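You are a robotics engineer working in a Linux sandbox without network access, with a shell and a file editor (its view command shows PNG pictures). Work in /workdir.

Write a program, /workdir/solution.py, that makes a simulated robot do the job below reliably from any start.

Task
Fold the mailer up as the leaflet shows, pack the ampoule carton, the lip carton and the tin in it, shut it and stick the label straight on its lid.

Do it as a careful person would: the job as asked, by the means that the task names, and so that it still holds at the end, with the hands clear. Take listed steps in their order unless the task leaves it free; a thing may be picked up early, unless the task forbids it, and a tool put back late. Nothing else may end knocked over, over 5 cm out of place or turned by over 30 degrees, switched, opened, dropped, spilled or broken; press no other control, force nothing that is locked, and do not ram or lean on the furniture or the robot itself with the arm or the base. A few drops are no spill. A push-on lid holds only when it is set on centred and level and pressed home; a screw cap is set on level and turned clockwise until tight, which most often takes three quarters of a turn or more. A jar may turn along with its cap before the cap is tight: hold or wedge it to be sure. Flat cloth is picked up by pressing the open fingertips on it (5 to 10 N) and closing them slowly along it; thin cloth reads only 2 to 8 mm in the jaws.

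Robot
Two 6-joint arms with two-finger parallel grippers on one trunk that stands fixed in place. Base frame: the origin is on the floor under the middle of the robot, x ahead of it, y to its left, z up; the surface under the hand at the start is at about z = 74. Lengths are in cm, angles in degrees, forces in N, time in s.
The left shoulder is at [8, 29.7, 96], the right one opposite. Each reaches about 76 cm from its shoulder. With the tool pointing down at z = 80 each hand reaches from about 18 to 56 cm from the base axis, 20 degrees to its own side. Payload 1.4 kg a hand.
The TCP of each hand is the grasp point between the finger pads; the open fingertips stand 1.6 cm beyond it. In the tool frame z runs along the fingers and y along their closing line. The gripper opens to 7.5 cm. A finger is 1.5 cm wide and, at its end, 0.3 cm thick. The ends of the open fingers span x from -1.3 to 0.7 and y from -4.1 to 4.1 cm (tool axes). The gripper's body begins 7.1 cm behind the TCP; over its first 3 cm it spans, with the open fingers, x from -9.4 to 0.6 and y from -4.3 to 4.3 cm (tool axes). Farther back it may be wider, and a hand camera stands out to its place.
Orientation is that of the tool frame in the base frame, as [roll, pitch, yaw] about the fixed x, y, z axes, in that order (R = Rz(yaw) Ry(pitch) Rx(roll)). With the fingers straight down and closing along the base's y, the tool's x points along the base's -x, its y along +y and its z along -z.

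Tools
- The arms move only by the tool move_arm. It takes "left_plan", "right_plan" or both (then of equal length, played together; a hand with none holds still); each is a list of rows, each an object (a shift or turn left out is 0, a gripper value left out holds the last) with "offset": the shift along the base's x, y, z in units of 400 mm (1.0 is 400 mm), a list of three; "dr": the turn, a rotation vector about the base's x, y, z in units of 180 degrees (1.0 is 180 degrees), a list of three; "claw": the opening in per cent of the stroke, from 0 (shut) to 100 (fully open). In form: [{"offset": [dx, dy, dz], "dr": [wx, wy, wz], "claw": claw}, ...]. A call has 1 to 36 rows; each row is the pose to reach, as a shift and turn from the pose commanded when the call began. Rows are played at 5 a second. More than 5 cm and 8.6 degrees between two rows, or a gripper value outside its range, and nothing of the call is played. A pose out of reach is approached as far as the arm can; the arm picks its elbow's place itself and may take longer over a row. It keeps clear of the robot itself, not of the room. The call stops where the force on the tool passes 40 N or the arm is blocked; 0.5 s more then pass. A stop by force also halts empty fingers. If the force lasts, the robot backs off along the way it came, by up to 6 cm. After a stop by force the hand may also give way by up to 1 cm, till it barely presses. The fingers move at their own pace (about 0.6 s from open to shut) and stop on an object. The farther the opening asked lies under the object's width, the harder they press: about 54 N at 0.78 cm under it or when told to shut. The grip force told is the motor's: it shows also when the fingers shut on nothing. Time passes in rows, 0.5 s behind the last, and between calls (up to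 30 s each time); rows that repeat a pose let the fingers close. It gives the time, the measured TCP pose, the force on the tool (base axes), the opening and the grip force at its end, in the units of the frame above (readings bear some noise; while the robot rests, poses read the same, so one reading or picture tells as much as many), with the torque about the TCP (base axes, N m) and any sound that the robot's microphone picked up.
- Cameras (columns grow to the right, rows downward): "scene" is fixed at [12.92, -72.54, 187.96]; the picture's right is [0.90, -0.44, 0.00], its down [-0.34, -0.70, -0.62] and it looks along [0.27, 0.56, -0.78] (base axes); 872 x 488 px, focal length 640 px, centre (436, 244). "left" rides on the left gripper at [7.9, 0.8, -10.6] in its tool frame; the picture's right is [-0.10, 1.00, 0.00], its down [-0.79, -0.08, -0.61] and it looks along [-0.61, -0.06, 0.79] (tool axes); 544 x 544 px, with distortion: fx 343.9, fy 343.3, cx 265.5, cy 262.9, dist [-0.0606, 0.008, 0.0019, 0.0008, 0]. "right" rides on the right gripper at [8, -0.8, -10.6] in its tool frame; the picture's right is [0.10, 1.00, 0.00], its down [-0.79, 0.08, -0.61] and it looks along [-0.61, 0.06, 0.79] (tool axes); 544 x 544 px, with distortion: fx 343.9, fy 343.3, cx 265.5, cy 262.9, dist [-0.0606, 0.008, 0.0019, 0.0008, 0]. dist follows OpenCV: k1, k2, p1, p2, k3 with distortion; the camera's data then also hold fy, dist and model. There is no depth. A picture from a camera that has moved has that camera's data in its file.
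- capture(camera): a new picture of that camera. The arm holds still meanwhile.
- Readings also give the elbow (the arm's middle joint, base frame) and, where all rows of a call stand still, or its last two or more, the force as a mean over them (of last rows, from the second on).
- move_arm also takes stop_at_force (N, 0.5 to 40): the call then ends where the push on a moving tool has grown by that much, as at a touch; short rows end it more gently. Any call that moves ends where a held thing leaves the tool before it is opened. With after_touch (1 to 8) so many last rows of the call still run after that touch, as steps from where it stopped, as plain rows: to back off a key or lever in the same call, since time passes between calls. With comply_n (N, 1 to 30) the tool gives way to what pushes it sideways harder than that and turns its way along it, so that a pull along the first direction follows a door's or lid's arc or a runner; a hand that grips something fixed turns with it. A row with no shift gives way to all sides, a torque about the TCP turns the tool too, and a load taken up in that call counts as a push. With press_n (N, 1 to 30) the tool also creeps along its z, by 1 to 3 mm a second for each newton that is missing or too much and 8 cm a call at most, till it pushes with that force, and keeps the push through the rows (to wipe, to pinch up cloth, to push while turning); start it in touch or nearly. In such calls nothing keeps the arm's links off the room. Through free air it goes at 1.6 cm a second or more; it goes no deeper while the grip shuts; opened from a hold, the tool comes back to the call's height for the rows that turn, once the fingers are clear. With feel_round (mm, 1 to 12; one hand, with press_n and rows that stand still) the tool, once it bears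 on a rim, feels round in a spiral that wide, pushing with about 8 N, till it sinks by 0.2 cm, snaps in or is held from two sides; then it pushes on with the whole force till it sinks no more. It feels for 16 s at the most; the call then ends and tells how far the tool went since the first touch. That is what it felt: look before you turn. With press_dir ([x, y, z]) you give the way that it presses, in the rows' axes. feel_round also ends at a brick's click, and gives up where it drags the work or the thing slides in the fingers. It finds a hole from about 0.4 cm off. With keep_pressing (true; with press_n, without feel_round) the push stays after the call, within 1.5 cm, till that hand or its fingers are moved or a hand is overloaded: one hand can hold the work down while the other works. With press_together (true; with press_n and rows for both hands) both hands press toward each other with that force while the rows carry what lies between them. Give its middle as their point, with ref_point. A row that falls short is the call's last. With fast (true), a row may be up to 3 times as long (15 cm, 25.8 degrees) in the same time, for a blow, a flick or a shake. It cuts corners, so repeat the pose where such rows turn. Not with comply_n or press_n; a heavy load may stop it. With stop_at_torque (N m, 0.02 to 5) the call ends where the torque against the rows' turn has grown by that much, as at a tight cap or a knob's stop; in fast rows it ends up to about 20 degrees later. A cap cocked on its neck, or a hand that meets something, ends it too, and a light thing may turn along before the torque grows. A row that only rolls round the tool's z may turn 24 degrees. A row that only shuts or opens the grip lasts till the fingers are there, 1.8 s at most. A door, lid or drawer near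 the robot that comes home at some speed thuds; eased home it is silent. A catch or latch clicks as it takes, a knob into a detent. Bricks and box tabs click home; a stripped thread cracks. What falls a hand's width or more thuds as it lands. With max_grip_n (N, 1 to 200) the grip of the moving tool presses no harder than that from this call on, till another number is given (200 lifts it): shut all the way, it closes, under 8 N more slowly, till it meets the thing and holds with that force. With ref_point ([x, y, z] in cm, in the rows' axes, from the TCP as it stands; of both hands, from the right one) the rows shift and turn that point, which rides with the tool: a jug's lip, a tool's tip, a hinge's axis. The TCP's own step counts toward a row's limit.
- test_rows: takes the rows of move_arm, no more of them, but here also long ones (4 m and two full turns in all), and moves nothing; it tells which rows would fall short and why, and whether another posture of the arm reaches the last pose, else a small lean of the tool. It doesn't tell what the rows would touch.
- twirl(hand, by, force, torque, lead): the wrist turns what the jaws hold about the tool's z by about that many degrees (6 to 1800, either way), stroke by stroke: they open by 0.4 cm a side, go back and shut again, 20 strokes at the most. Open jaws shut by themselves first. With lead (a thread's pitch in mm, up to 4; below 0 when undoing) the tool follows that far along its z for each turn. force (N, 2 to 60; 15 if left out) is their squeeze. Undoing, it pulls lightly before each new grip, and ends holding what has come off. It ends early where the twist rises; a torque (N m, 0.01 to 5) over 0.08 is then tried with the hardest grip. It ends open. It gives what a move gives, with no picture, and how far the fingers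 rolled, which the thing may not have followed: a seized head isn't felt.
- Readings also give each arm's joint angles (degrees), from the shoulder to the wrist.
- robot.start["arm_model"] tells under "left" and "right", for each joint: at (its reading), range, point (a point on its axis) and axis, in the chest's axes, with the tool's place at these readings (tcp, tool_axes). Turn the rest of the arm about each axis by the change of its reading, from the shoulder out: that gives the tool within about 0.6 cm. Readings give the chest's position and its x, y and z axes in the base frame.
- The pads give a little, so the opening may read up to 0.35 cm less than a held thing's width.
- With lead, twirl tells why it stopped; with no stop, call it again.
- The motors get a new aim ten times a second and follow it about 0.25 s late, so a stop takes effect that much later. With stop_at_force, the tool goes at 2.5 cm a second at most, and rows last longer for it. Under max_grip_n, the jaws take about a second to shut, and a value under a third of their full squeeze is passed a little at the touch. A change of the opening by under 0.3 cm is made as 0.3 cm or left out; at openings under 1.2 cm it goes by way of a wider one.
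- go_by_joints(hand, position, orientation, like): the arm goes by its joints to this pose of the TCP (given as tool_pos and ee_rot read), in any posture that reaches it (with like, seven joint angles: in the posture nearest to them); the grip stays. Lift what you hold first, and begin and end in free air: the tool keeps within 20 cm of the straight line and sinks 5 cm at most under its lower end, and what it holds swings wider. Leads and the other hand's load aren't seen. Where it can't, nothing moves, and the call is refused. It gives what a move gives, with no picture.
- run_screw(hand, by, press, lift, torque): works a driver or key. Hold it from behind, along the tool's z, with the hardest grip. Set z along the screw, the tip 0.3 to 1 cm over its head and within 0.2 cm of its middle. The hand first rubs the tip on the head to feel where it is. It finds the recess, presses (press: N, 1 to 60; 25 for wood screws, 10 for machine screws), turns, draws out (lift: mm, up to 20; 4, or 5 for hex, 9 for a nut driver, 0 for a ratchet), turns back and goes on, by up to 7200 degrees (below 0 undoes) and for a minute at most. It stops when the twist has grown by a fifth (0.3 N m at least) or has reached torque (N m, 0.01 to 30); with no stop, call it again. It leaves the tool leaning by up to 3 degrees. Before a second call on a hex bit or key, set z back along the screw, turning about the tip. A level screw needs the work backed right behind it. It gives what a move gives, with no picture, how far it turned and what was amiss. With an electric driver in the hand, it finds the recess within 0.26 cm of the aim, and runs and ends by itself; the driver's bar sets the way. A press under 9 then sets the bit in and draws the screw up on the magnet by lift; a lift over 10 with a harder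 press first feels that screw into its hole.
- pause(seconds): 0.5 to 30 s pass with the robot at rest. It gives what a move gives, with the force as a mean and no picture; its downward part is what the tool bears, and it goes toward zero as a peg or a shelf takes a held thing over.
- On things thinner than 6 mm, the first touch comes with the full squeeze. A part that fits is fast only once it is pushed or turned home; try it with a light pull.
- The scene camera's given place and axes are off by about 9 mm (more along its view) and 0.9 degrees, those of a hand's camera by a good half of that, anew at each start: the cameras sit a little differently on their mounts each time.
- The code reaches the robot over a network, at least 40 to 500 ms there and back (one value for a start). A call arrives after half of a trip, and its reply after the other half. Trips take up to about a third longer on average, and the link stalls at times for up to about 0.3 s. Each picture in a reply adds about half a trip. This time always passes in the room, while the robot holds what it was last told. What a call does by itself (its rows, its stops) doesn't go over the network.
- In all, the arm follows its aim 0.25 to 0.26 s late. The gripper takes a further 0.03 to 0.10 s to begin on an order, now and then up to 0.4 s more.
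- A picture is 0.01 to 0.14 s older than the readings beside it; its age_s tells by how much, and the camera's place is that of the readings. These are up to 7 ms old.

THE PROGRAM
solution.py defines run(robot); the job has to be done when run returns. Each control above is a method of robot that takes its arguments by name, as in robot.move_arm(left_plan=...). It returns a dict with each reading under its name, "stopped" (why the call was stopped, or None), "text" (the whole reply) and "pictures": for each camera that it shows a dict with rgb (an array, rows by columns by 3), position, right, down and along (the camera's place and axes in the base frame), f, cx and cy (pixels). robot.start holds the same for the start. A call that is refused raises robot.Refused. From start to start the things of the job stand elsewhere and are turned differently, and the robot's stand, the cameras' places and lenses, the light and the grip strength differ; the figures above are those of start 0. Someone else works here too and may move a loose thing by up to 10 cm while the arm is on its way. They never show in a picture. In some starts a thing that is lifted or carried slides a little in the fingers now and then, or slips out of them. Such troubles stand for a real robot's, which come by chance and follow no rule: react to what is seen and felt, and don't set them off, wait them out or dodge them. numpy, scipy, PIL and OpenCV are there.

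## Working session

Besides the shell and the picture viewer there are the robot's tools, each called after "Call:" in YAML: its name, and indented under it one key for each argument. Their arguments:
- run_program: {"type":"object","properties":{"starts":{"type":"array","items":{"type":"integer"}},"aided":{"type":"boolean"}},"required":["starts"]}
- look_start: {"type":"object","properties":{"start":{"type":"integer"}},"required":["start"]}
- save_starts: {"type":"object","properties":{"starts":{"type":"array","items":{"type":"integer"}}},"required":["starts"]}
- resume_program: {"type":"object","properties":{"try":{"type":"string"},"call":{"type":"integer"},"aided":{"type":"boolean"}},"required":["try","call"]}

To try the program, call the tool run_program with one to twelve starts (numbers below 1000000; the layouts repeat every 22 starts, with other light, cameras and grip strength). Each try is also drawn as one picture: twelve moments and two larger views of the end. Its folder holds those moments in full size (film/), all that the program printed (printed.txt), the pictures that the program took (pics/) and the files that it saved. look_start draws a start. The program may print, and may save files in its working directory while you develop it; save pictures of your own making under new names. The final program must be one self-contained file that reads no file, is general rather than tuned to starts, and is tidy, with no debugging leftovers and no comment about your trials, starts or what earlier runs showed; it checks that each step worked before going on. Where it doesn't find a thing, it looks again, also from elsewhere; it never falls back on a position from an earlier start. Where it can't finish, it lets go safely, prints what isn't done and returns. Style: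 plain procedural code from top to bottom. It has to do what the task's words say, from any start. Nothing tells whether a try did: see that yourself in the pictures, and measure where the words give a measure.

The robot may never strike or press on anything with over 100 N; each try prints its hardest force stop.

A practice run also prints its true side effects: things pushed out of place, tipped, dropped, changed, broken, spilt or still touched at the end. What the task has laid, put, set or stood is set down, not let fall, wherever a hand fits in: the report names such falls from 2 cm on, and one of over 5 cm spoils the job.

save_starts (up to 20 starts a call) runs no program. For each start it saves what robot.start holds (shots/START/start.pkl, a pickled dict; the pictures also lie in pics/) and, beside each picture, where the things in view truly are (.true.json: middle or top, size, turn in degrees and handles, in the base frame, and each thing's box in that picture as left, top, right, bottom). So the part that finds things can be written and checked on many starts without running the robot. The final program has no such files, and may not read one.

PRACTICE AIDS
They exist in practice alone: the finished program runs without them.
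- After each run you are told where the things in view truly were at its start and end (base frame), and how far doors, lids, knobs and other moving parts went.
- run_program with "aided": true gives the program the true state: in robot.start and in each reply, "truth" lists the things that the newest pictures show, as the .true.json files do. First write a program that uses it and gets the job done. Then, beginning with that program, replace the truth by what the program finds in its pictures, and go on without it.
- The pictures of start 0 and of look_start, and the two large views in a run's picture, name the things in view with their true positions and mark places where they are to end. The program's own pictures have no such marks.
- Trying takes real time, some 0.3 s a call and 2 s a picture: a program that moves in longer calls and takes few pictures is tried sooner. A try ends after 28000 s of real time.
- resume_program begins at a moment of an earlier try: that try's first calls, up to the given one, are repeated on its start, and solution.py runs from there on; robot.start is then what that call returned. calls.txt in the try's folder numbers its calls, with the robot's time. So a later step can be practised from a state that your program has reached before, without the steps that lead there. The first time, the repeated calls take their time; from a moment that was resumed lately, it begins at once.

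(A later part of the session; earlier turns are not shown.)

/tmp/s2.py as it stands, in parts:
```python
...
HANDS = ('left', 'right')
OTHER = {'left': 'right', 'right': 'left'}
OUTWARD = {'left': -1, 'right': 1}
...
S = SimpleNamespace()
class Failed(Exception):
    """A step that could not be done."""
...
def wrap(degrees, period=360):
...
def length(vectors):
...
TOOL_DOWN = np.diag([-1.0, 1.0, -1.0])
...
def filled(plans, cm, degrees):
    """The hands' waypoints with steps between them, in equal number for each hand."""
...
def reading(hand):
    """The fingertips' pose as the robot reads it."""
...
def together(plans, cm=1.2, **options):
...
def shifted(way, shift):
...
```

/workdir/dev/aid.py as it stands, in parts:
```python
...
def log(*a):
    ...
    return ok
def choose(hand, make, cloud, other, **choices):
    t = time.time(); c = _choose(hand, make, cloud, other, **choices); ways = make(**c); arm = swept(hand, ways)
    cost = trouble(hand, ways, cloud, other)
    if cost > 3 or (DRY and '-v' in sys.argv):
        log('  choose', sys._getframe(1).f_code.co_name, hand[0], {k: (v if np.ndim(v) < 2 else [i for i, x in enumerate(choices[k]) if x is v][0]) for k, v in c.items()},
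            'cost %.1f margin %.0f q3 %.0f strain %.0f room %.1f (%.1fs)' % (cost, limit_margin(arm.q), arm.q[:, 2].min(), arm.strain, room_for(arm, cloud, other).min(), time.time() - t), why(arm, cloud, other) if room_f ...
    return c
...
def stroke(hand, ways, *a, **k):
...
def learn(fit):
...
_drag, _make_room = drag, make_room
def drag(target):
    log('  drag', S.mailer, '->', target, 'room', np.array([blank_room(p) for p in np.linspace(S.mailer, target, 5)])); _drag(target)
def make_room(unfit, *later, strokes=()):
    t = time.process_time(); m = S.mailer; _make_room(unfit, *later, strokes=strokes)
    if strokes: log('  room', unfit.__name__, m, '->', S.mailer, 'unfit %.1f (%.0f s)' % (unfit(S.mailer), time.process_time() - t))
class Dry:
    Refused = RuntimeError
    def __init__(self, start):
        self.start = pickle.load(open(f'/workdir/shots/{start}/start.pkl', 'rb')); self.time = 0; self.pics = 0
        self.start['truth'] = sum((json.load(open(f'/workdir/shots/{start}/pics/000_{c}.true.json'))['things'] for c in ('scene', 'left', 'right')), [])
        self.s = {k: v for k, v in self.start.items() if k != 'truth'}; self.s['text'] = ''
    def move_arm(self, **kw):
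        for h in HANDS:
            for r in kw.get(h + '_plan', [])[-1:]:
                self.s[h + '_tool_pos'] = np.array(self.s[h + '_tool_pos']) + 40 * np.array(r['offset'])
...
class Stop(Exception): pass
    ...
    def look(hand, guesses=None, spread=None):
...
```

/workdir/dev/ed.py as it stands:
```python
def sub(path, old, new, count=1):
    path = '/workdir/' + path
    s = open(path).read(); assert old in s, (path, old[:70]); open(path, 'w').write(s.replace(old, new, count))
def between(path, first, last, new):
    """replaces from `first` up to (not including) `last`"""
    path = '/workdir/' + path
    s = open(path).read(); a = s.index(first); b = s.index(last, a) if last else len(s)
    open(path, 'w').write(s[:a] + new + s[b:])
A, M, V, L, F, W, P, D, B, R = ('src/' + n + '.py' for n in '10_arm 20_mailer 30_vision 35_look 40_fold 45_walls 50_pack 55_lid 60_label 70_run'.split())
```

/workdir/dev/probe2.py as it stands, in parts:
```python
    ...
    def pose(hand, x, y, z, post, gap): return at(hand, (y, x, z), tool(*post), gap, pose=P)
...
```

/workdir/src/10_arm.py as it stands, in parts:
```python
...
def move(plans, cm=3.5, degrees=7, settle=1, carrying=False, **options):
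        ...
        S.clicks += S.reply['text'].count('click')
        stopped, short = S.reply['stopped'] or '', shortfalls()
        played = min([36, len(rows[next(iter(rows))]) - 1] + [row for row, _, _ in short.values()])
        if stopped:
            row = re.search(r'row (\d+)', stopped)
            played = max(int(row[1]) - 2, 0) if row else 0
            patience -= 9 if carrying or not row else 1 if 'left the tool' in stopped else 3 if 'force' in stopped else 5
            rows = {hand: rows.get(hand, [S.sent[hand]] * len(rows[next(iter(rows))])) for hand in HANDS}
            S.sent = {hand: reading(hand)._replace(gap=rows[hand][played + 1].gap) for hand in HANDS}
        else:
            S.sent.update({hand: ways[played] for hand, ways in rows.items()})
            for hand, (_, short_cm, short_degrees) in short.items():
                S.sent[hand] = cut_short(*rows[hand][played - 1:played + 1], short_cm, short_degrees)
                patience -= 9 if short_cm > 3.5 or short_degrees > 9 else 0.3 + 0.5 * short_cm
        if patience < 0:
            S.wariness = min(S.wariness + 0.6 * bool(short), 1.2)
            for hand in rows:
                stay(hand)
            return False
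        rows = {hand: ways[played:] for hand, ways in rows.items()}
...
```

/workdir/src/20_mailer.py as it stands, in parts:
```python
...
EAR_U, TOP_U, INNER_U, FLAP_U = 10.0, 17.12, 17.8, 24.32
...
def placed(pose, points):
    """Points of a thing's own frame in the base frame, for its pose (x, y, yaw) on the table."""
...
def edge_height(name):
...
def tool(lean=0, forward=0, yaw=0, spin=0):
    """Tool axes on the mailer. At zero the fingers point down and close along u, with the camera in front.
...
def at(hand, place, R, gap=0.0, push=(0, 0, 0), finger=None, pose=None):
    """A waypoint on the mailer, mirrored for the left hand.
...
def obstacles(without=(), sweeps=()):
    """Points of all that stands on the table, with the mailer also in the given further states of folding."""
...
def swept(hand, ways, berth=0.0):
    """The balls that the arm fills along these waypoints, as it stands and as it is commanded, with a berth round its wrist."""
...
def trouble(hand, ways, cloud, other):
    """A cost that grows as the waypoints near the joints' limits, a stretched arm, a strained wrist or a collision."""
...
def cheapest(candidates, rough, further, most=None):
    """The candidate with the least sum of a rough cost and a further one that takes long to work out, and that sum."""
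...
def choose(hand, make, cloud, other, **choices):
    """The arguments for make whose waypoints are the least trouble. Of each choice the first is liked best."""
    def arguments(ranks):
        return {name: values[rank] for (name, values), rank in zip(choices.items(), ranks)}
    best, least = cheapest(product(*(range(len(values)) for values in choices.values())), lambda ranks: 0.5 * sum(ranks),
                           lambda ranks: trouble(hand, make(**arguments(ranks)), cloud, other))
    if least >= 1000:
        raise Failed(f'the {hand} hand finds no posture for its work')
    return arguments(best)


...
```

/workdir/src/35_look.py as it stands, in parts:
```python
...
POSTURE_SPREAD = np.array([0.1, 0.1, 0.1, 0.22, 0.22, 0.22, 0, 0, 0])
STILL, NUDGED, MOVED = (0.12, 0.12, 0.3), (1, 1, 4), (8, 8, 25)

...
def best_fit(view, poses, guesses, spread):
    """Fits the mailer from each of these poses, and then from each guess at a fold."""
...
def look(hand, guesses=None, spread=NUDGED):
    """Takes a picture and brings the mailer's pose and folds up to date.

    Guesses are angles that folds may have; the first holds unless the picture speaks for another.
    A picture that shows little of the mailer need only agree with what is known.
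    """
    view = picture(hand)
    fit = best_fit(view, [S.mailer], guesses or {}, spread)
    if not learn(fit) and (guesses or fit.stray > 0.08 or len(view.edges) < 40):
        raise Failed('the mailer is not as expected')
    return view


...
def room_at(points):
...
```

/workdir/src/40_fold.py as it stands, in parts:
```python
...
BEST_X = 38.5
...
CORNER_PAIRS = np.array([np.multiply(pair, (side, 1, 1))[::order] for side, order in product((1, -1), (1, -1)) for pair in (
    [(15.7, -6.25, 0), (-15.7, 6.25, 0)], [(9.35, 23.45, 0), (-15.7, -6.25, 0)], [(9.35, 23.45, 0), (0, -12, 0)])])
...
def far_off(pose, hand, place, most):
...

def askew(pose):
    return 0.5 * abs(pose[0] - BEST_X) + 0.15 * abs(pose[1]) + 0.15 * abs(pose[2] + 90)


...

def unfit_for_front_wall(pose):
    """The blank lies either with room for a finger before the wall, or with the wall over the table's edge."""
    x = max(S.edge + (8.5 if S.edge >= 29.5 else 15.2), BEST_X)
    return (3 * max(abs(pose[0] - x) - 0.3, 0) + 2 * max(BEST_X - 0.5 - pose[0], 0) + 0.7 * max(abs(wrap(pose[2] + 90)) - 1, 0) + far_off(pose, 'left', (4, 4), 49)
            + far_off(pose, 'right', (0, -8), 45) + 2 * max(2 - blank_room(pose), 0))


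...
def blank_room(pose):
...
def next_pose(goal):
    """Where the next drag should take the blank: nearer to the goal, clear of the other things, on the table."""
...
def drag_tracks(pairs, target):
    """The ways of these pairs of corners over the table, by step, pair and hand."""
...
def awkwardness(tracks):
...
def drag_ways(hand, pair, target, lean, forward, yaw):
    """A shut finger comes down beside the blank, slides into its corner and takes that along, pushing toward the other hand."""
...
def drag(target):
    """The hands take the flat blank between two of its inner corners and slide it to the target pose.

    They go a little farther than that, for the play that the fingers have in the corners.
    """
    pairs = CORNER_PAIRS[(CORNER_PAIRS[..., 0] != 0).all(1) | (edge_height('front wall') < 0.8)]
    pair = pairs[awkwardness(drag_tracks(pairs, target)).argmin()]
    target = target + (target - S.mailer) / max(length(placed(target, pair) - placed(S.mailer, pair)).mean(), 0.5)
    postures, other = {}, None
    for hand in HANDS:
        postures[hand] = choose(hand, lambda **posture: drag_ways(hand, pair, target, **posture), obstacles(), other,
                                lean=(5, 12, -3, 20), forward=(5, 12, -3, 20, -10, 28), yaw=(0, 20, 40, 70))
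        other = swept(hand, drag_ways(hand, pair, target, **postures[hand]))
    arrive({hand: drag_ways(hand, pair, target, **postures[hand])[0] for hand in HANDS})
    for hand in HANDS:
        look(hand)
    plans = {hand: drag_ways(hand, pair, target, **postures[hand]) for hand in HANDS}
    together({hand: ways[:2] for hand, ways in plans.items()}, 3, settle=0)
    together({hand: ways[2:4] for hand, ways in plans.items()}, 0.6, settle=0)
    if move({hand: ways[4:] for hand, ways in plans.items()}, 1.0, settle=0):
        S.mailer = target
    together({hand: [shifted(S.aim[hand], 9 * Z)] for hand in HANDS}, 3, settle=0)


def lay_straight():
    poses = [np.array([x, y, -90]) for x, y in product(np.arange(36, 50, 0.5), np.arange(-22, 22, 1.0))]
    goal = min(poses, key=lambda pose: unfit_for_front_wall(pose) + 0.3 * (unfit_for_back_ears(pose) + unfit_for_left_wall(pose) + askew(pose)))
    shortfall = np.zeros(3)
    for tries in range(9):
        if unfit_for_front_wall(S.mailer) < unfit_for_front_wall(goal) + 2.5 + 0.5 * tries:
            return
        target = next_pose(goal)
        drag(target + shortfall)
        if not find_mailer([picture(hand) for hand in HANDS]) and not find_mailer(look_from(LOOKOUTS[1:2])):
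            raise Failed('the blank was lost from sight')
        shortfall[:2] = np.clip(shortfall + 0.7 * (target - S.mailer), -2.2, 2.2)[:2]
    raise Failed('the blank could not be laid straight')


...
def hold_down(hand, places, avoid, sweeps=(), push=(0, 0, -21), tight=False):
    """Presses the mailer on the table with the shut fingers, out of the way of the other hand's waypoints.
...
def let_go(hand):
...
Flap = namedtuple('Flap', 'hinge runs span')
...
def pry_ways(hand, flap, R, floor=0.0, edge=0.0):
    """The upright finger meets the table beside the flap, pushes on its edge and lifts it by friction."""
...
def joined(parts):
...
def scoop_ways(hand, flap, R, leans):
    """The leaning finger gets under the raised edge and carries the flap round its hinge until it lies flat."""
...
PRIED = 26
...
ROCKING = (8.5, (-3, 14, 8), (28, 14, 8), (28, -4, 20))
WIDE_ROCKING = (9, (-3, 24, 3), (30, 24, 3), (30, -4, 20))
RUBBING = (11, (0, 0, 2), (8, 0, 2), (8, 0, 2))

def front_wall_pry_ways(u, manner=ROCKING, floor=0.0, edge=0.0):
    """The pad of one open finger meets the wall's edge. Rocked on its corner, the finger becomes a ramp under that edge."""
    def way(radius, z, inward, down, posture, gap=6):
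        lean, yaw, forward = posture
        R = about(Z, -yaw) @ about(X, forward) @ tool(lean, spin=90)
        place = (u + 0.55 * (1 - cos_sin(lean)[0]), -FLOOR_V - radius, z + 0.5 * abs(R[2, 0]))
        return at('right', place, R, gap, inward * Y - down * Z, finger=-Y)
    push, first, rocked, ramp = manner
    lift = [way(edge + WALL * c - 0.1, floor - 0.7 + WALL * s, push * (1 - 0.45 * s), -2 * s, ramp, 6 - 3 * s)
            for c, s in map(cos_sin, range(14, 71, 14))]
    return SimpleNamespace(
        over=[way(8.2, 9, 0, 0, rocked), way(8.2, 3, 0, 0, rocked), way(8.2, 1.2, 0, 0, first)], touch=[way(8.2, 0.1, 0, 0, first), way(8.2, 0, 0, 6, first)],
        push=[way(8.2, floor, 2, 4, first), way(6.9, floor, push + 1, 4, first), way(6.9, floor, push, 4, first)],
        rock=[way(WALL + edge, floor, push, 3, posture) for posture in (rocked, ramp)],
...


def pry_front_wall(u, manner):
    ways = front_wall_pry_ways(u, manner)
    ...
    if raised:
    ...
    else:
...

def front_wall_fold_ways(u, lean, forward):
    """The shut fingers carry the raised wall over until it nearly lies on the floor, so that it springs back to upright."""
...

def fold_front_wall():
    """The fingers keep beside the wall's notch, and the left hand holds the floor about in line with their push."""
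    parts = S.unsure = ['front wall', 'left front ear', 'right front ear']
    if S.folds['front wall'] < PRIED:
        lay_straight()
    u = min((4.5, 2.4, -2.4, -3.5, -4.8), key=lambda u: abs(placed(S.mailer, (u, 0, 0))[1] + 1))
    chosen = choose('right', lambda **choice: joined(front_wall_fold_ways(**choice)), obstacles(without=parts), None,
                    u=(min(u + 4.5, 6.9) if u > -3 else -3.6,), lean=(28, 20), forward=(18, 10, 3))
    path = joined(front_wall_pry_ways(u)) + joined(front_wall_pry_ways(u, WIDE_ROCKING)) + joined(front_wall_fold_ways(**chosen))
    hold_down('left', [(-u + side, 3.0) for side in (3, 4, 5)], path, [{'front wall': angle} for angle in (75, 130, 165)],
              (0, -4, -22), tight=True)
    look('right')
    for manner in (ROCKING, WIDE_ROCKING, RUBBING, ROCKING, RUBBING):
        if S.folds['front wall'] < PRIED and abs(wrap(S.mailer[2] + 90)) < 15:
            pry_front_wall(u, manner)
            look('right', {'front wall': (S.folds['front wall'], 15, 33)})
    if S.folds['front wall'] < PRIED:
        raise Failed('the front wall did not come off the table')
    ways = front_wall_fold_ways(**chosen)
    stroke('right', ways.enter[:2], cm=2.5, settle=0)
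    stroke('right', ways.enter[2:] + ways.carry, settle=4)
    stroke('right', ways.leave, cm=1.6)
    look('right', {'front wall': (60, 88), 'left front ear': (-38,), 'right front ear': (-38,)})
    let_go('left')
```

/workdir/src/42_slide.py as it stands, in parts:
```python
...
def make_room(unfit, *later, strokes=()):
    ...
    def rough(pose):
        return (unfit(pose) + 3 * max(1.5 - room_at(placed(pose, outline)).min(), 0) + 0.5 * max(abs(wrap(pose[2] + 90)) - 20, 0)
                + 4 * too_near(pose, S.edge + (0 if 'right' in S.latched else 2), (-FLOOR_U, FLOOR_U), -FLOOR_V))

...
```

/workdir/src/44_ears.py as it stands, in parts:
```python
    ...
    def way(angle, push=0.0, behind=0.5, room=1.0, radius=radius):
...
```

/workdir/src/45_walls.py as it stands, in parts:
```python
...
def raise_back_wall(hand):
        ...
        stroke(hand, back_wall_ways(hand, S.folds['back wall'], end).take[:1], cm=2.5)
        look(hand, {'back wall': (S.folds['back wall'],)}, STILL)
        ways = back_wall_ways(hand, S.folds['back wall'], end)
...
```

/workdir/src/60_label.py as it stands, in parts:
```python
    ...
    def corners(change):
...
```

```bash
cd /workdir && cat src/44_ears.py; sed -n 142,171p runs/079_start6/log.txt | cut -c1-170; sed -n 136,167p runs/079_start12/log.txt | cut -c1-170
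```

```text
# ---------------------------------------------------------------- folding flaps that stand

def lead_round(hand, ways):
    """Goes along waypoints whose push is a mere direction, never far ahead of the flap, with the force that it is felt to need.

    The hand that holds the mailer pushes against it.
    """
    def finger(way):
        return way.p + np.sign(ways[0].R[:, 1] @ ways[0].push) * way.gap / 2 * way.R[:, 1]
    holder, force, left = S.aim[OTHER[hand]], 0.0, ways
    for _ in range(22):
        push = force * left[0].push
        together({hand: [left[:4][-1]._replace(push=push)],
                  OTHER[hand]: [holder._replace(push=holder.push - 0.8 * push * (1, 1, 0))]}, 1.5)
        here = finger(as_true(hand, reading(hand)))
        before, left = len(left), list(dropwhile(lambda way: (here - finger(way)) @ way.push > 0, ways))
        if len(left) < 3:
            return
        force = np.clip(felt(hand) @ left[0].push + 1.3 * (len(left) >= before), 0, 13)


def pinch_fold_ways(hand, hinge, runs, toward, R, radius, start, end=140, depth=0.0):
    """One open finger leads a standing flap round its hinge. Both then press it flat at this depth from the hinge, if any."""
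    def way(angle, push=0.0, behind=0.5, room=1.0, radius=radius):
        (c, s), radius = cos_sin(angle), min(radius, np.interp(angle, (30, 90), (radius, 4.2)))
        height = radius * s - behind * c
        gap = (max(height, 0.6) if angle < 90 else height) + room
        return at(hand, hinge + runs * (radius * c + behind * s) + toward * height, R, gap, push * (toward * c - runs * s), toward)

    def off(near):
        return shifted(near, -6.5 * near.R[:, 2])
    first = min(start, 20) - 20
    entry = way(first, behind=1.3, room=2.2)
    parts = SimpleNamespace(enter=[off(entry), entry], carry=[way(angle, 1) for angle in np.arange(end, first + 15, -4)[::-1]])
    if depth:
        parts.close = [way(145, room=0.15)]
        parts.shut = [at(hand, hinge - depth * runs + 0.15 * toward, R)]
        parts.leave = [way(150, room=0.3, radius=depth + 0.5), way(130, radius=depth + 0.8), way(110), way(90, behind=1.0)]
    else:
        parts.close = [way(100)]
        parts.leave = [way(80), way(55, behind=1.0)]
    parts.leave.append(off(parts.leave[-1]))
    return parts


def pinch_fold(hand, ways, pressed=0.0):
    holder = S.aim[OTHER[hand]]
    stroke(hand, ways.enter, cm=2.5, settle=0)
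    lead_round(hand, ways.carry)
    together({hand: ways.close, OTHER[hand]: [holder]})
    if pressed:
        stroke(hand, ways.shut, settle=round(5 * pressed), max_grip_n=40)


def fold_front_ear(hand):
    make_room(unfit_for_front_ears, unfit_for_back_ears, unfit_for_left_wall)
    name = hand + ' front ear'

    def make(lean, forward):
        hinge = np.array([EAR_U + 0.3, -FLOOR_V - 0.15, 2.6])
        return pinch_fold_ways(hand, hinge, X, Y, tool(lean, forward, spin=90), 3.6, min(S.folds[name], -20), depth=2.7)
    chosen = choose(hand, lambda **choice: joined(make(**choice)), obstacles(without=[name, 'front wall']), None,
                    lean=(28, 20, 12), forward=(6, 0))
    S.unsure = [name, 'front wall']
    hold_front_wall(OTHER[hand], joined(make(**chosen)))
    look(hand)
    ways = make(**chosen)
    pinch_fold(hand, ways, pressed=1.0)
    stroke(hand, ways.leave, max_grip_n=200)
    look(hand, {name: (-30, 10, 50, 92)})
    release(OTHER[hand])


def fold_back_ear(hand):
    """The ear is folded flat on the lying back wall, so that it springs back to upright."""
    make_room(unfit_for_back_ears, unfit_for_left_wall)
    name, flap = hand + ' back ear', Flap(np.array([EAR_U, 8.5, 0]), X, 5.1)
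    postures = [tool(0, forward, yaw) for yaw in (0, 15, 25) for forward in (8, 15, 22)]
    chosen = choose(hand, lambda **choice: joined(scoop_ways(hand, flap, **choice)), obstacles(without=[name]), None,
                    R=postures, leans=[(45, 45), (35, 40), (25, 35)])
    S.unsure = [name]
    pry_up(hand, name, flap, postures, [(3, 4), (5, 3.5)], joined(scoop_ways(hand, flap, **chosen)), [{name: 90}, {name: 130}])
    ways = scoop_ways(hand, flap, **chosen)
    stroke(hand, ways.enter[:1], cm=3, settle=0)
    stroke(hand, ways.enter[1:] + ways.carry, settle=8)
    stroke(hand, ways.leave, cm=1.8)
    look(hand, {name: (20, 55, 96)})
    let_go(OTHER[hand])
== 121_fold_back_ear_right t=189.7
#124 cap r 41.4,-16.1,-90 t0 fw:84 lfe:92 rfe:93
   fit r ok sh 0.57 st 0.00 n611 cam 0.0 0.1 M 41.5 -16.3 -90 (d 0.1 -0.2 0.3)
#125 hold_front_wall r tip 3.5 -6.1 4.2 err 0.0 -0.2 -0.3 F -0 0 1 g3.04 | 41.4,-16.1,-90 t0 fw:84 lfe:92 rfe:93
#126 pinch r tip 3.5 -6.0 4.2 err -0.0 -0.1 -0.3 F 0 1 1 g0.25 | 41.3,-16.1,-90 t0 fw:85 lfe:92 rfe:93
#127 hold_front_wall r tip 3.5 -6.1 4.2 err 0.0 -0.2 -0.3 F 2 1 15 g0.25 | 41.3,-16.1,-90 t0 fw:85 lfe:92 rfe:93
#128 slide_box r tip -1.0 -5.2 4.3 err 0.3 -0.0 -0.2 F 3 -4 2 g0.25 | 41.5,-10.8,-82 t0 fw:86 lfe:92 rfe:93
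#129 release r tip 3.7 -6.0 4.4 err 0.2 -0.1 -0.1 F 1 -2 -2 g0.25 | 41.5,-10.7,-82 t0 fw:86 lfe:92 rfe:93
#130 release r tip 3.6 -5.9 4.5 err 0.1 -0.0 -0.0 F -0 1 -2 g3.04 | 41.5,-10.7,-82 t0 fw:85 lfe:92 rfe:93
#131 release r tip 3.5 -5.9 11.6 err -0.0 -0.0 0.1 F 0 -1 -2 g3.04 | 41.5,-10.7,-82 t0 fw:85 lfe:92 rfe:93
#132 cap r 41.5,-10.7,-82 t0 fw:85 lfe:92 rfe:93
   fit r ok sh 0.58 st 0.00 n437 cam 0.0 0.0 M 41.6 -11.0 -81 (d 0.1 -0.3 0.7)
#135 cap l 41.5,-10.7,-82 t0 fw:85 lfe:92 rfe:93
   fit l ok sh 0.61 st 0.01 n1107 cam 0.0 0.0 M 41.3 -11.5 -82 (d -0.2 -0.8 0.3)
#136 hold_down l tip 3.0 3.8 2.2 err 0.0 -0.2 -0.0 F 2 -0 2 g0.0 | 41.5,-10.7,-82 t0 fw:85 lfe:92
#137 hold_down l tip 3.7 3.6 -0.2 err 0.7 -0.4 -0.6 F 3 -3 23 g0.0 | 41.5,-10.7,-82 t0 fw:85 lfe:92
#138 pry_up r tip 16.8 8.6 2.9 err 0.1 0.1 -0.1 F -1 -0 2 g0.0 | 41.5,-10.7,-82 t0 fw:85 lfe:92
#139 cap r 41.5,-10.7,-82 t0 fw:85 lfe:92
   fit r ok sh 0.53 st 0.01 n808 cam 0.3 0.0 M 41.7 -11.3 -82 (d 0.2 -0.6 0.5)
#140 pry r tip 16.7 8.4 0.0 err -0.0 -0.1 0.1 F -0 2 10 g0.0 | 41.5,-10.7,-82 t0 fw:85 lfe:92
#141 pry r tip 14.6 8.6 0.1 err -0.8 0.1 0.1 F 7 8 0 g0.0 | 41.5,-10.6,-82 t0 fw:85 lfe:92
#142 pry r tip 12.5 8.6 4.4 err -0.4 0.1 0.3 F 4 -6 1 g0.0 | 41.5,-10.6,-82 t0 fw:85 lfe:92 rbe:55 rfe:93
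#143 pry r tip 16.8 8.7 3.3 err 0.1 0.2 0.3 F 0 -1 1 g0.0 | 41.5,-10.6,-82 t0 fw:85 lfe:92 rbe:23
#144 cap r 41.5,-10.6,-82 t0 fw:85 lfe:92 rbe:23
   fit r ok sh 0.64 st 0.02 n731 cam 0.1 0.0 M 41.8 -10.8 -81 (d 0.3 -0.2 1.0) rbe:21/23
#145 fold_back_ear r tip 17.3 8.4 3.7 err 0.1 -0.1 -0.1 F -7 -11 2 g0.0 | 41.5,-10.6,-82 t0 fw:85 lfe:92 rbe:23
#146 fold_back_ear r tip 7.1 8.7 0.9 err 0.5 0.2 -0.0 F 2 -0 7 g0.0 | 41.5,-10.6,-82 t0 fw:85 lfe:92 rbe:172 rfe:93
#147 fold_back_ear r tip 14.8 8.3 7.4 err 0.1 -0.2 -0.6 F -3 -5 1 g0.0 | 41.5,-10.6,-82 t0 fw:85 lfe:92 rbe:96
#148 cap r 41.5,-10.6,-82 t0 fw:85 lfe:92 rbe:96
   fit r ok sh 0.57 st 0.00 n808 cam 0.0 0.1 M 41.9 -10.8 -81 (d 0.4 -0.2 0.7) rbe:99/96
== 114_fold_back_ear_right t=165.4
#117 cap r 41.7,-4.4,-84 t0 fw:84 lfe:92 rfe:92
   fit r ok sh 0.65 st 0.00 n552 cam 0.0 0.0 M 41.5 -4.0 -84 (d -0.2 0.4 -0.1)
#118 hold_front_wall r tip 3.5 -6.1 4.3 err 0.0 -0.2 -0.2 F 1 1 1 g3.04 | 41.7,-4.4,-84 t0 fw:84 lfe:92 rfe:92
#119 pinch r tip 3.5 -6.0 4.2 err 0.0 -0.1 -0.3 F 0 1 2 g0.24 | 41.6,-4.4,-84 t0 fw:85 lfe:92 rfe:92
#120 hold_front_wall r tip 3.5 -6.3 4.0 err -0.0 -0.4 -0.5 F -1 4 16 g0.24 | 41.6,-4.4,-84 t0 fw:85 lfe:92 rfe:92
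#121 slide_box r tip 4.8 -7.7 4.2 err 0.0 -0.3 -0.3 F -4 4 -1 g0.24 | 40.3,-6.2,-89 t0 fw:86 lfe:92 rfe:92
#122 release r tip 3.6 -6.0 4.4 err 0.1 -0.1 -0.1 F -1 2 -2 g0.24 | 40.4,-6.2,-89 t0 fw:85 lfe:92 rfe:92
#123 release r tip 3.6 -6.0 4.4 err 0.1 -0.1 -0.1 F -0 0 -2 g3.04 | 40.5,-6.2,-89 t0 fw:85 lfe:92 rfe:92
#124 release r tip 3.7 -6.0 11.5 err 0.2 -0.1 -0.0 F 1 -2 -3 g3.04 | 40.5,-6.2,-89 t0 fw:85 lfe:92 rfe:92
#125 cap r 40.5,-6.2,-89 t0 fw:85 lfe:92 rfe:92
   fit r ok sh 0.42 st 0.00 n614 cam 0.0 0.0 M 40.5 -5.9 -90 (d -0.0 0.3 -0.9)
  choose fold_back_ear r {'R': 2, 'leans': (25, 35)} cost 33.2 margin 57 q3 106 strain 4 room -0.5 (0.2s) cloud -0.5 ball 45 row 2/21 at [21. 10.  7.] table 5.6 beam 16.6
  choose pry_up r {'R': 2} cost 11.1 margin 59 q3 99 strain 12 room 0.1 (0.1s) cloud 0.1 ball 46 row 5/14 at [19. 10.  8.] table 6.7 beam 16.2
#128 cap l 40.5,-6.2,-89 t0 fw:85 lfe:92 rfe:92
   fit l ok sh 0.59 st 0.00 n1083 cam 0.1 0.1 M 40.2 -6.6 -90 (d -0.3 -0.4 -0.6)
#129 hold_down l tip 5.1 3.4 2.1 err 0.1 -0.1 -0.1 F -2 6 1 g0.0 | 40.5,-6.2,-89 t0 fw:85 lfe:92
#130 hold_down l tip 5.4 3.4 -0.1 err 0.4 -0.1 -0.4 F 2 -1 23 g0.0 | 40.5,-6.2,-89 t0 fw:85 lfe:92
#131 pry_up r tip 16.7 8.4 2.9 err -0.0 -0.1 -0.1 F -1 2 1 g0.0 | 40.5,-6.2,-89 t0 fw:85 lfe:92
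#132 cap r 40.5,-6.2,-89 t0 fw:85 lfe:92
   fit r ok sh 0.60 st 0.01 n846 cam 0.3 0.1 M 40.4 -6.3 -89 (d -0.1 -0.1 -0.4)
#133 pry r tip 16.6 8.1 -0.0 err -0.1 -0.4 -0.1 F -0 5 8 g0.0 | 40.5,-6.2,-89 t0 fw:85 lfe:92
#134 pry r tip 14.6 8.1 0.2 err -0.8 -0.4 0.2 F 5 -3 0 g0.0 | 40.5,-6.2,-89 t0 fw:85 lfe:92
#135 pry r tip 12.5 8.2 4.4 err -0.5 -0.3 0.4 F 2 6 0 g0.0 | 40.5,-6.2,-89 t0 fw:85 lfe:92 rbe:57 rfe:92
#136 pry r tip 16.7 8.3 3.0 err -0.0 -0.2 -0.0 F -0 -2 2 g0.0 | 40.5,-6.2,-89 t0 fw:85 lfe:92 rbe:25
#137 cap r 40.5,-6.2,-89 t0 fw:85 lfe:92 rbe:25
   fit r ok sh 0.60 st 0.01 n769 cam 0.1 0.1 M 40.3 -6.0 -89 (d -0.2 0.2 -0.1) rbe:24/25
#138 fold_back_ear r tip 17.4 8.1 3.6 err 0.2 -0.4 -0.2 F -1 2 1 g0.0 | 40.5,-6.2,-89 t0 fw:85 lfe:92 rbe:25
#139 fold_back_ear r tip 7.0 8.3 0.7 err 0.5 -0.2 -0.2 F 3 -0 8 g0.0 | 40.5,-6.2,-89 t0 fw:85 lfe:92 rbe:172 rfe:92
#140 fold_back_ear r tip 14.8 8.5 7.9 err 0.1 -0.0 -0.1 F -1 -1 -3 g0.0 | 40.5,-6.2,-89 t0 fw:85 lfe:92 rbe:96 rfe:92
#141 cap r 40.5,-6.2,-89 t0 fw:85 lfe:92 rbe:96 rfe:92
   fit r ok sh 0.58 st 0.00 n905 cam 0.0 0.1 M 40.5 -6.0 -90 (d 0.0 0.2 -0.7) rbe:97/96
```

```bash
cd /workdir && cp -r src old/src_ctx17a && python3 - <<'EOF'
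import sys; sys.path.insert(0,'dev')
from ed import *
E='src/44_ears.py'; SL='src/42_slide.py'
# front wall: either hand
sub(F, '''def unfit_for_front_wall(pose):
    """The blank lies either with room for a finger before the wall, or with the wall over the table's edge."""
    x = max(S.edge + (8.5 if S.edge >= 29.5 else 15.2), BEST_X)
    return (3 * max(abs(pose[0] - x) - 0.3, 0) + 2 * max(BEST_X - 0.5 - pose[0], 0) + 0.7 * max(abs(wrap(pose[2] + 90)) - 1, 0) + far_off(pose, 'left', (4, 4), 49)
            + far_off(pose, 'right', (0, -8), 45) + 2 * max(2 - blank_room(pose), 0))
''', '''def unfit_for_front_wall(pose):
    """The blank lies either with room for a finger before the wall, or with the wall over the table's edge."""
    x, hand = max(S.edge + (8.5 if S.edge >= 29.5 else 15.2), BEST_X), nearer_hand(pose)
    return (3 * max(abs(pose[0] - x) - 0.3, 0) + 2 * max(BEST_X - 0.5 - pose[0], 0) + 0.7 * max(abs(wrap(pose[2] + 90)) - 1, 0)
            + far_off(pose, OTHER[hand], (4, 4), 49) + far_off(pose, hand, (0, -8), 45) + 2 * max(2 - blank_room(pose), 0))
''')
sub(F, '''def askew(pose):''', '''def nearer_hand(pose):
    return 'right' if pose[1] < 0 else 'left'


def askew(pose):''')
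sub(F, "def front_wall_pry_ways(u, manner=ROCKING, floor=0.0, edge=0.0):", "def front_wall_pry_ways(hand, u, manner=ROCKING, floor=0.0, edge=0.0):")
sub(F, "return at('right', place, R, gap, inward * Y - down * Z, finger=-Y)", "return at(hand, place, R, gap, inward * Y - down * Z, finger=-Y)")
s = open(F).read()
a, b = s.index('def pry_front_wall'), s.index('def fold_front_wall')
part = s[a:b].replace("'right'", 'hand').replace('pry_front_wall(u', 'pry_front_wall(hand, u').replace('front_wall_pry_ways(u', 'front_wall_pry_ways(hand, u').replace('front_wall_fold_ways(u', 'front_wall_fold_ways(hand, u')
s = s[:a] + part + '''def fold_front_wall():
    """The nearer hand works beside the wall's notch, and the other holds the floor down near its own end."""
    parts = S.unsure = ['front wall', 'left front ear', 'right front ear']
    if S.folds['front wall'] < PRIED:
        lay_straight()
    hand = nearer_hand(S.mailer)
    u = min((-2.4, -3.5, -4.8), key=lambda u: abs(at(hand, (u, 0, 0), TOOL_DOWN).p[1] + OUTWARD[hand]))
    chosen = choose(hand, lambda **choice: joined(front_wall_fold_ways(hand, **choice)), obstacles(without=parts), None,
                    u=(2.1 if u > -3 else -3.6,), lean=(28, 20), forward=(18, 10, 3))
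    path = [way for manner in (ROCKING, WIDE_ROCKING) for way in joined(front_wall_pry_ways(hand, u, manner))]
    hold_down(OTHER[hand], [(side - u, 3.0) for side in (5, 4, 3) if 7 < side - u < 9.5], path + joined(front_wall_fold_ways(hand, **chosen)),
              [{'front wall': angle} for angle in (75, 130, 165)], (0, -4, -22), tight=True)
    look(hand)
    for manner in (ROCKING, WIDE_ROCKING, RUBBING, ROCKING, RUBBING):
        if S.folds['front wall'] < PRIED and abs(wrap(S.mailer[2] + 90)) < 15:
            pry_front_wall(hand, u, manner)
            look(hand, {'front wall': (S.folds['front wall'], 15, 33)})
    if S.folds['front wall'] < PRIED:
        raise Failed('the front wall did not come off the table')
    ways = front_wall_fold_ways(hand, **chosen)
    stroke(hand, ways.enter[:2], cm=2.5, settle=0)
    stroke(hand, ways.enter[2:] + ways.carry, settle=4)
    stroke(hand, ways.leave, cm=1.6)
    look(hand, {'front wall': (60, 88), 'left front ear': (-38,), 'right front ear': (-38,)})
    let_go(OTHER[hand])
'''
open(F,'w').write(s)
# gentle catch-up after a stop
sub(A, '''            S.sent = {hand: reading(hand)._replace(gap=rows[hand][played + 1].gap) for hand in HANDS}
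''', '''            S.sent = {hand: reading(hand)._replace(gap=rows[hand][played + 1].gap) for hand in HANDS}
            gently = filled({hand: [S.sent[hand], rows[hand][played + 1]] for hand in HANDS}, 1.2, 4)
            rows = {hand: ways[:played] + gently[hand] + ways[played + 2:] for hand, ways in rows.items()}
''')
# look
sub(L, '''    fit = best_fit(view, [S.mailer], guesses or {}, spread)
    if not learn(fit) and (guesses or fit.stray > 0.08 or len(view.edges) < 40):
        raise Failed('the mailer is not as expected')
    return view
''', '''    for allowed in (spread, SHOVED):
        fit = best_fit(view, [S.mailer], guesses or {}, allowed)
        if learn(fit) or not guesses and fit.stray < 0.08 and len(view.edges) > 40:
            return view
    raise Failed('the mailer is not as expected')
''')
sub(L, "STILL, NUDGED, MOVED = (0.12, 0.12, 0.3), (1, 1, 4), (8, 8, 25)", "STILL, NUDGED, SHOVED, MOVED = (0.12, 0.12, 0.3), (1, 1, 4), (2.5, 2.5, 9), (8, 8, 25)")
sub(W, "look(hand, {'back wall': (S.folds['back wall'],)}, STILL)", "look(hand, {'back wall': (S.folds['back wall'],)}, STILL if end < 80 else NUDGED)")
# drag
sub(F, '''def drag(target):
    """The hands take the flat blank between two of its inner corners and slide it to the target pose.

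    They go a little farther than that, for the play that the fingers have in the corners.
    """
    pairs = CORNER_PAIRS[(CORNER_PAIRS[..., 0] != 0).all(1) | (edge_height('front wall') < 0.8)]
    pair = pairs[awkwardness(drag_tracks(pairs, target)).argmin()]
    target = target + (target - S.mailer) / max(length(placed(target, pair) - placed(S.mailer, pair)).mean(), 0.5)
    postures, other = {}, None
    for hand in HANDS:
        postures[hand] = choose(hand, lambda **posture: drag_ways(hand, pair, target, **posture), obstacles(), other,
                                lean=(5, 12, -3, 20), forward=(5, 12, -3, 20, -10, 28), yaw=(0, 20, 40, 70))
        other = swept(hand, drag_ways(hand, pair, target, **postures[hand]))
''', '''def plan_drag(pair, target):
    """The trouble of a drag, where it aims and the hands' postures. It aims a little too far, for the fingers' play in the corners."""
    target = target + (target - S.mailer) / max(length(placed(target, pair) - placed(S.mailer, pair)).mean(), 0.5)
    postures, cloud, other, cost = {}, obstacles(), None, 0
    for hand in HANDS:
        postures[hand], least = least_trouble(hand, lambda **posture: drag_ways(hand, pair, target, **posture), cloud, other,
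                                              lean=(5, 12, -3, 20), forward=(5, 12, -3, 20, -10, 28), yaw=(0, 20, 40, 70, -35))
        other, cost = swept(hand, drag_ways(hand, pair, target, **postures[hand])), cost + least
    return cost, target, postures


def drag(target):
    """The hands take the flat blank between two of its inner corners and slide it to the target pose, or part of the way."""
    pairs = CORNER_PAIRS[(CORNER_PAIRS[..., 0] != 0).all(1) | (edge_height('front wall') < 0.8)]
    drags = [(pair, S.mailer + share * (target - S.mailer), 25 * (1 - share)) for pair, share in product(pairs, (1, 0.6))]
    pair, target, _ = cheapest(drags, lambda drag: awkwardness(drag_tracks(drag[0][None], drag[1]))[0] + drag[2],
                               lambda drag: 2 * max(plan_drag(*drag[:2])[0] - 7, 0), 6)[0]
    cost, target, postures = plan_drag(pair, target)
    if cost >= 1000:
        raise Failed('the hands find no way to move the blank')
''')
sub(M, '''def choose(hand, make, cloud, other, **choices):
    """The arguments for make whose waypoints are the least trouble. Of each choice the first is liked best."""
''', '''def least_trouble(hand, make, cloud, other, **choices):
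    """The arguments for make whose waypoints are the least trouble, and that trouble. Of each choice the first is liked best."""
''')
sub(M, '''    if least >= 1000:
        raise Failed(f'the {hand} hand finds no posture for its work')
    return arguments(best)
''', '''    return arguments(best), least


def choose(hand, make, cloud, other, **choices):
    best, least = least_trouble(hand, make, cloud, other, **choices)
    if least >= 1000:
        raise Failed(f'the {hand} hand finds no posture for its work')
    return best
''')
sub(F, '''        target = next_pose(goal)
        drag(target + shortfall)
''', '''        target = drag(next_pose(goal) + shortfall) - shortfall
''')
sub(F, '''    pair, target, _ = cheapest(drags,''', '''    pair, wanted, _ = cheapest(drags,''')
sub(F, "    cost, target, postures = plan_drag(pair, target)\n", "    cost, target, postures = plan_drag(pair, wanted)\n")
sub(F, '''    together({hand: [shifted(S.aim[hand], 9 * Z)] for hand in HANDS}, 3, settle=0)
''', '''    together({hand: [shifted(S.aim[hand], 9 * Z)] for hand in HANDS}, 3, settle=0)
    return wanted
''')
sub(F, '''slide it to the target pose, or part of the way."""''', '''slide it toward the target. Tells the pose it should have now."""''')
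sub('dev/aid.py', "for p in np.linspace(S.mailer, target, 5)])); _drag(target)", "for p in np.linspace(S.mailer, target, 5)])); return _drag(target)\n_plan_drag = plan_drag\ndef plan_drag(pair, target):\n    t = time.process_time(); r = _plan_drag(pair, target); log('    plan', pair[:, :2].ravel(), target, '%.1f' % r[0], [list(p.values()) for p in r[2].values()], '%.0f s' % (time.process_time() - t)); return r")
# ears
sub(E, '''    make_room(unfit_for_back_ears, unfit_for_left_wall)
    name, flap = hand + ' back ear', Flap(np.array([EAR_U, 8.5, 0]), X, 5.1)
    postures = [tool(0, forward, yaw) for yaw in (0, 15, 25) for forward in (8, 15, 22)]
''', '''    def far(pose):
        return far_off(pose, hand, (16, 8.5), 52) + 2 * far_off(pose, OTHER[hand], (4, 4), 53)
    name, flap = hand + ' back ear', Flap(np.array([EAR_U, 8.5, 0]), X, 5.1)
    postures = [tool(0, forward, yaw) for yaw in (0, 15, 25) for forward in (8, 15, 22)]
    make_room(far, unfit_for_back_ears, unfit_for_left_wall,
              strokes=[(hand, [joined(pry_ways(hand, flap, R)) + joined(scoop_ways(hand, flap, R, (35, 40))) for R in postures[::2]])])
''')
sub(SL, '''        return (unfit(pose) + 3 * max(1.5 - room_at(placed(pose, outline)).min(), 0) + 0.5 * max(abs(wrap(pose[2] + 90)) - 20, 0)
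''', '''        overlap = max(1.5 - room_at(placed(pose, outline)).min(), 0)
        return (unfit(pose) + overlap * (2 + 2 * overlap) + 0.5 * max(abs(wrap(pose[2] + 90)) - 20, 0)
''')
EOF
cat dev/t_fw.py; cat dev/all.py; cat dev/mk
```

```text
_c2 = choose
def choose(hand, make, cloud, other, **choices):
    c = _c2(hand, make, cloud, other, **choices)
    if 'place' in choices: log('  HOLD', S.mailer, c, '%.1f' % trouble(hand, make(**c), cloud, other), why(swept(hand, make(**c)), cloud, other))
    return c
def run(robot):
    set_up(robot); survey()
    try: fold_front_wall()
    except Failed as f: log('FAILED', f)
_run = run
def run(robot):
    global STAGES
    if RESUME:
        _begin = globals()['set_up']
        def resumed(robot):
            _begin(robot)
            STAGES[0] = (*STAGES[0][:2], False, 8)
        globals()['set_up'] = resumed
    STAGES = [(*s[:3], min(s[3], FAILS)) for s in STAGES]
    try: _run(robot); log('END', S.reply['time_s'], angles(S.reply), {k: (T[k]['centre'], T[k]['yaw']) for k in (*GOODS, 'label') if k in T})
    except Stop: log('STOPPED')
FAILS = 3
#!/usr/bin/env python3
"""mk TEST [-r cp.pkl] [-d starts...] [-u]: builds solution.py from src + dev aids, and dry-runs it"""
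import sys,glob,base64,subprocess,os
os.chdir('/workdir'); a=sys.argv[1:]
parts=sorted(glob.glob('src/*.py'))+['dev/aid.py']+[a[0]]
s=''.join(open(p).read() for p in parts)
if '-r' in a:
    import pickle,re
    cps={}
    for f in a[a.index('-r')+1:]:
        if not f.endswith('.pkl'): break
        name=f.split('/')[-1][3:-4]; t=float(re.search('== '+name+' t=([0-9.]+)',open(os.path.dirname(f)+'/log.txt').read())[1])
        cps[t]=base64.b64encode(open(f,'rb').read()); print(f.split('/')[-2],name,t)
    s+='RESUME = %r\n'%cps
s+='''if DRY:
    run(Dry(int(sys.argv[1]))); builtins.print('dry ok', S.reply['time_s'], 's', S.robot.n, 'calls', len(S.robot.looks), 'looks')
'''
open('solution.py','w').write(s); compile(s,'solution.py','exec')
if '-d' in a:
    for k in a[a.index('-d')+1:]:
        if not k.isdigit(): break
        r=subprocess.run(['python3','solution.py',k]+(['-v'] if '-v' in a else []),capture_output=True,text=True)
        print('--- start',k); print('\n'.join(l for l in r.stdout.split('\n') if l and ' cap ' not in l and 'CHECKP' not in l)+r.stderr[-1200:])
```

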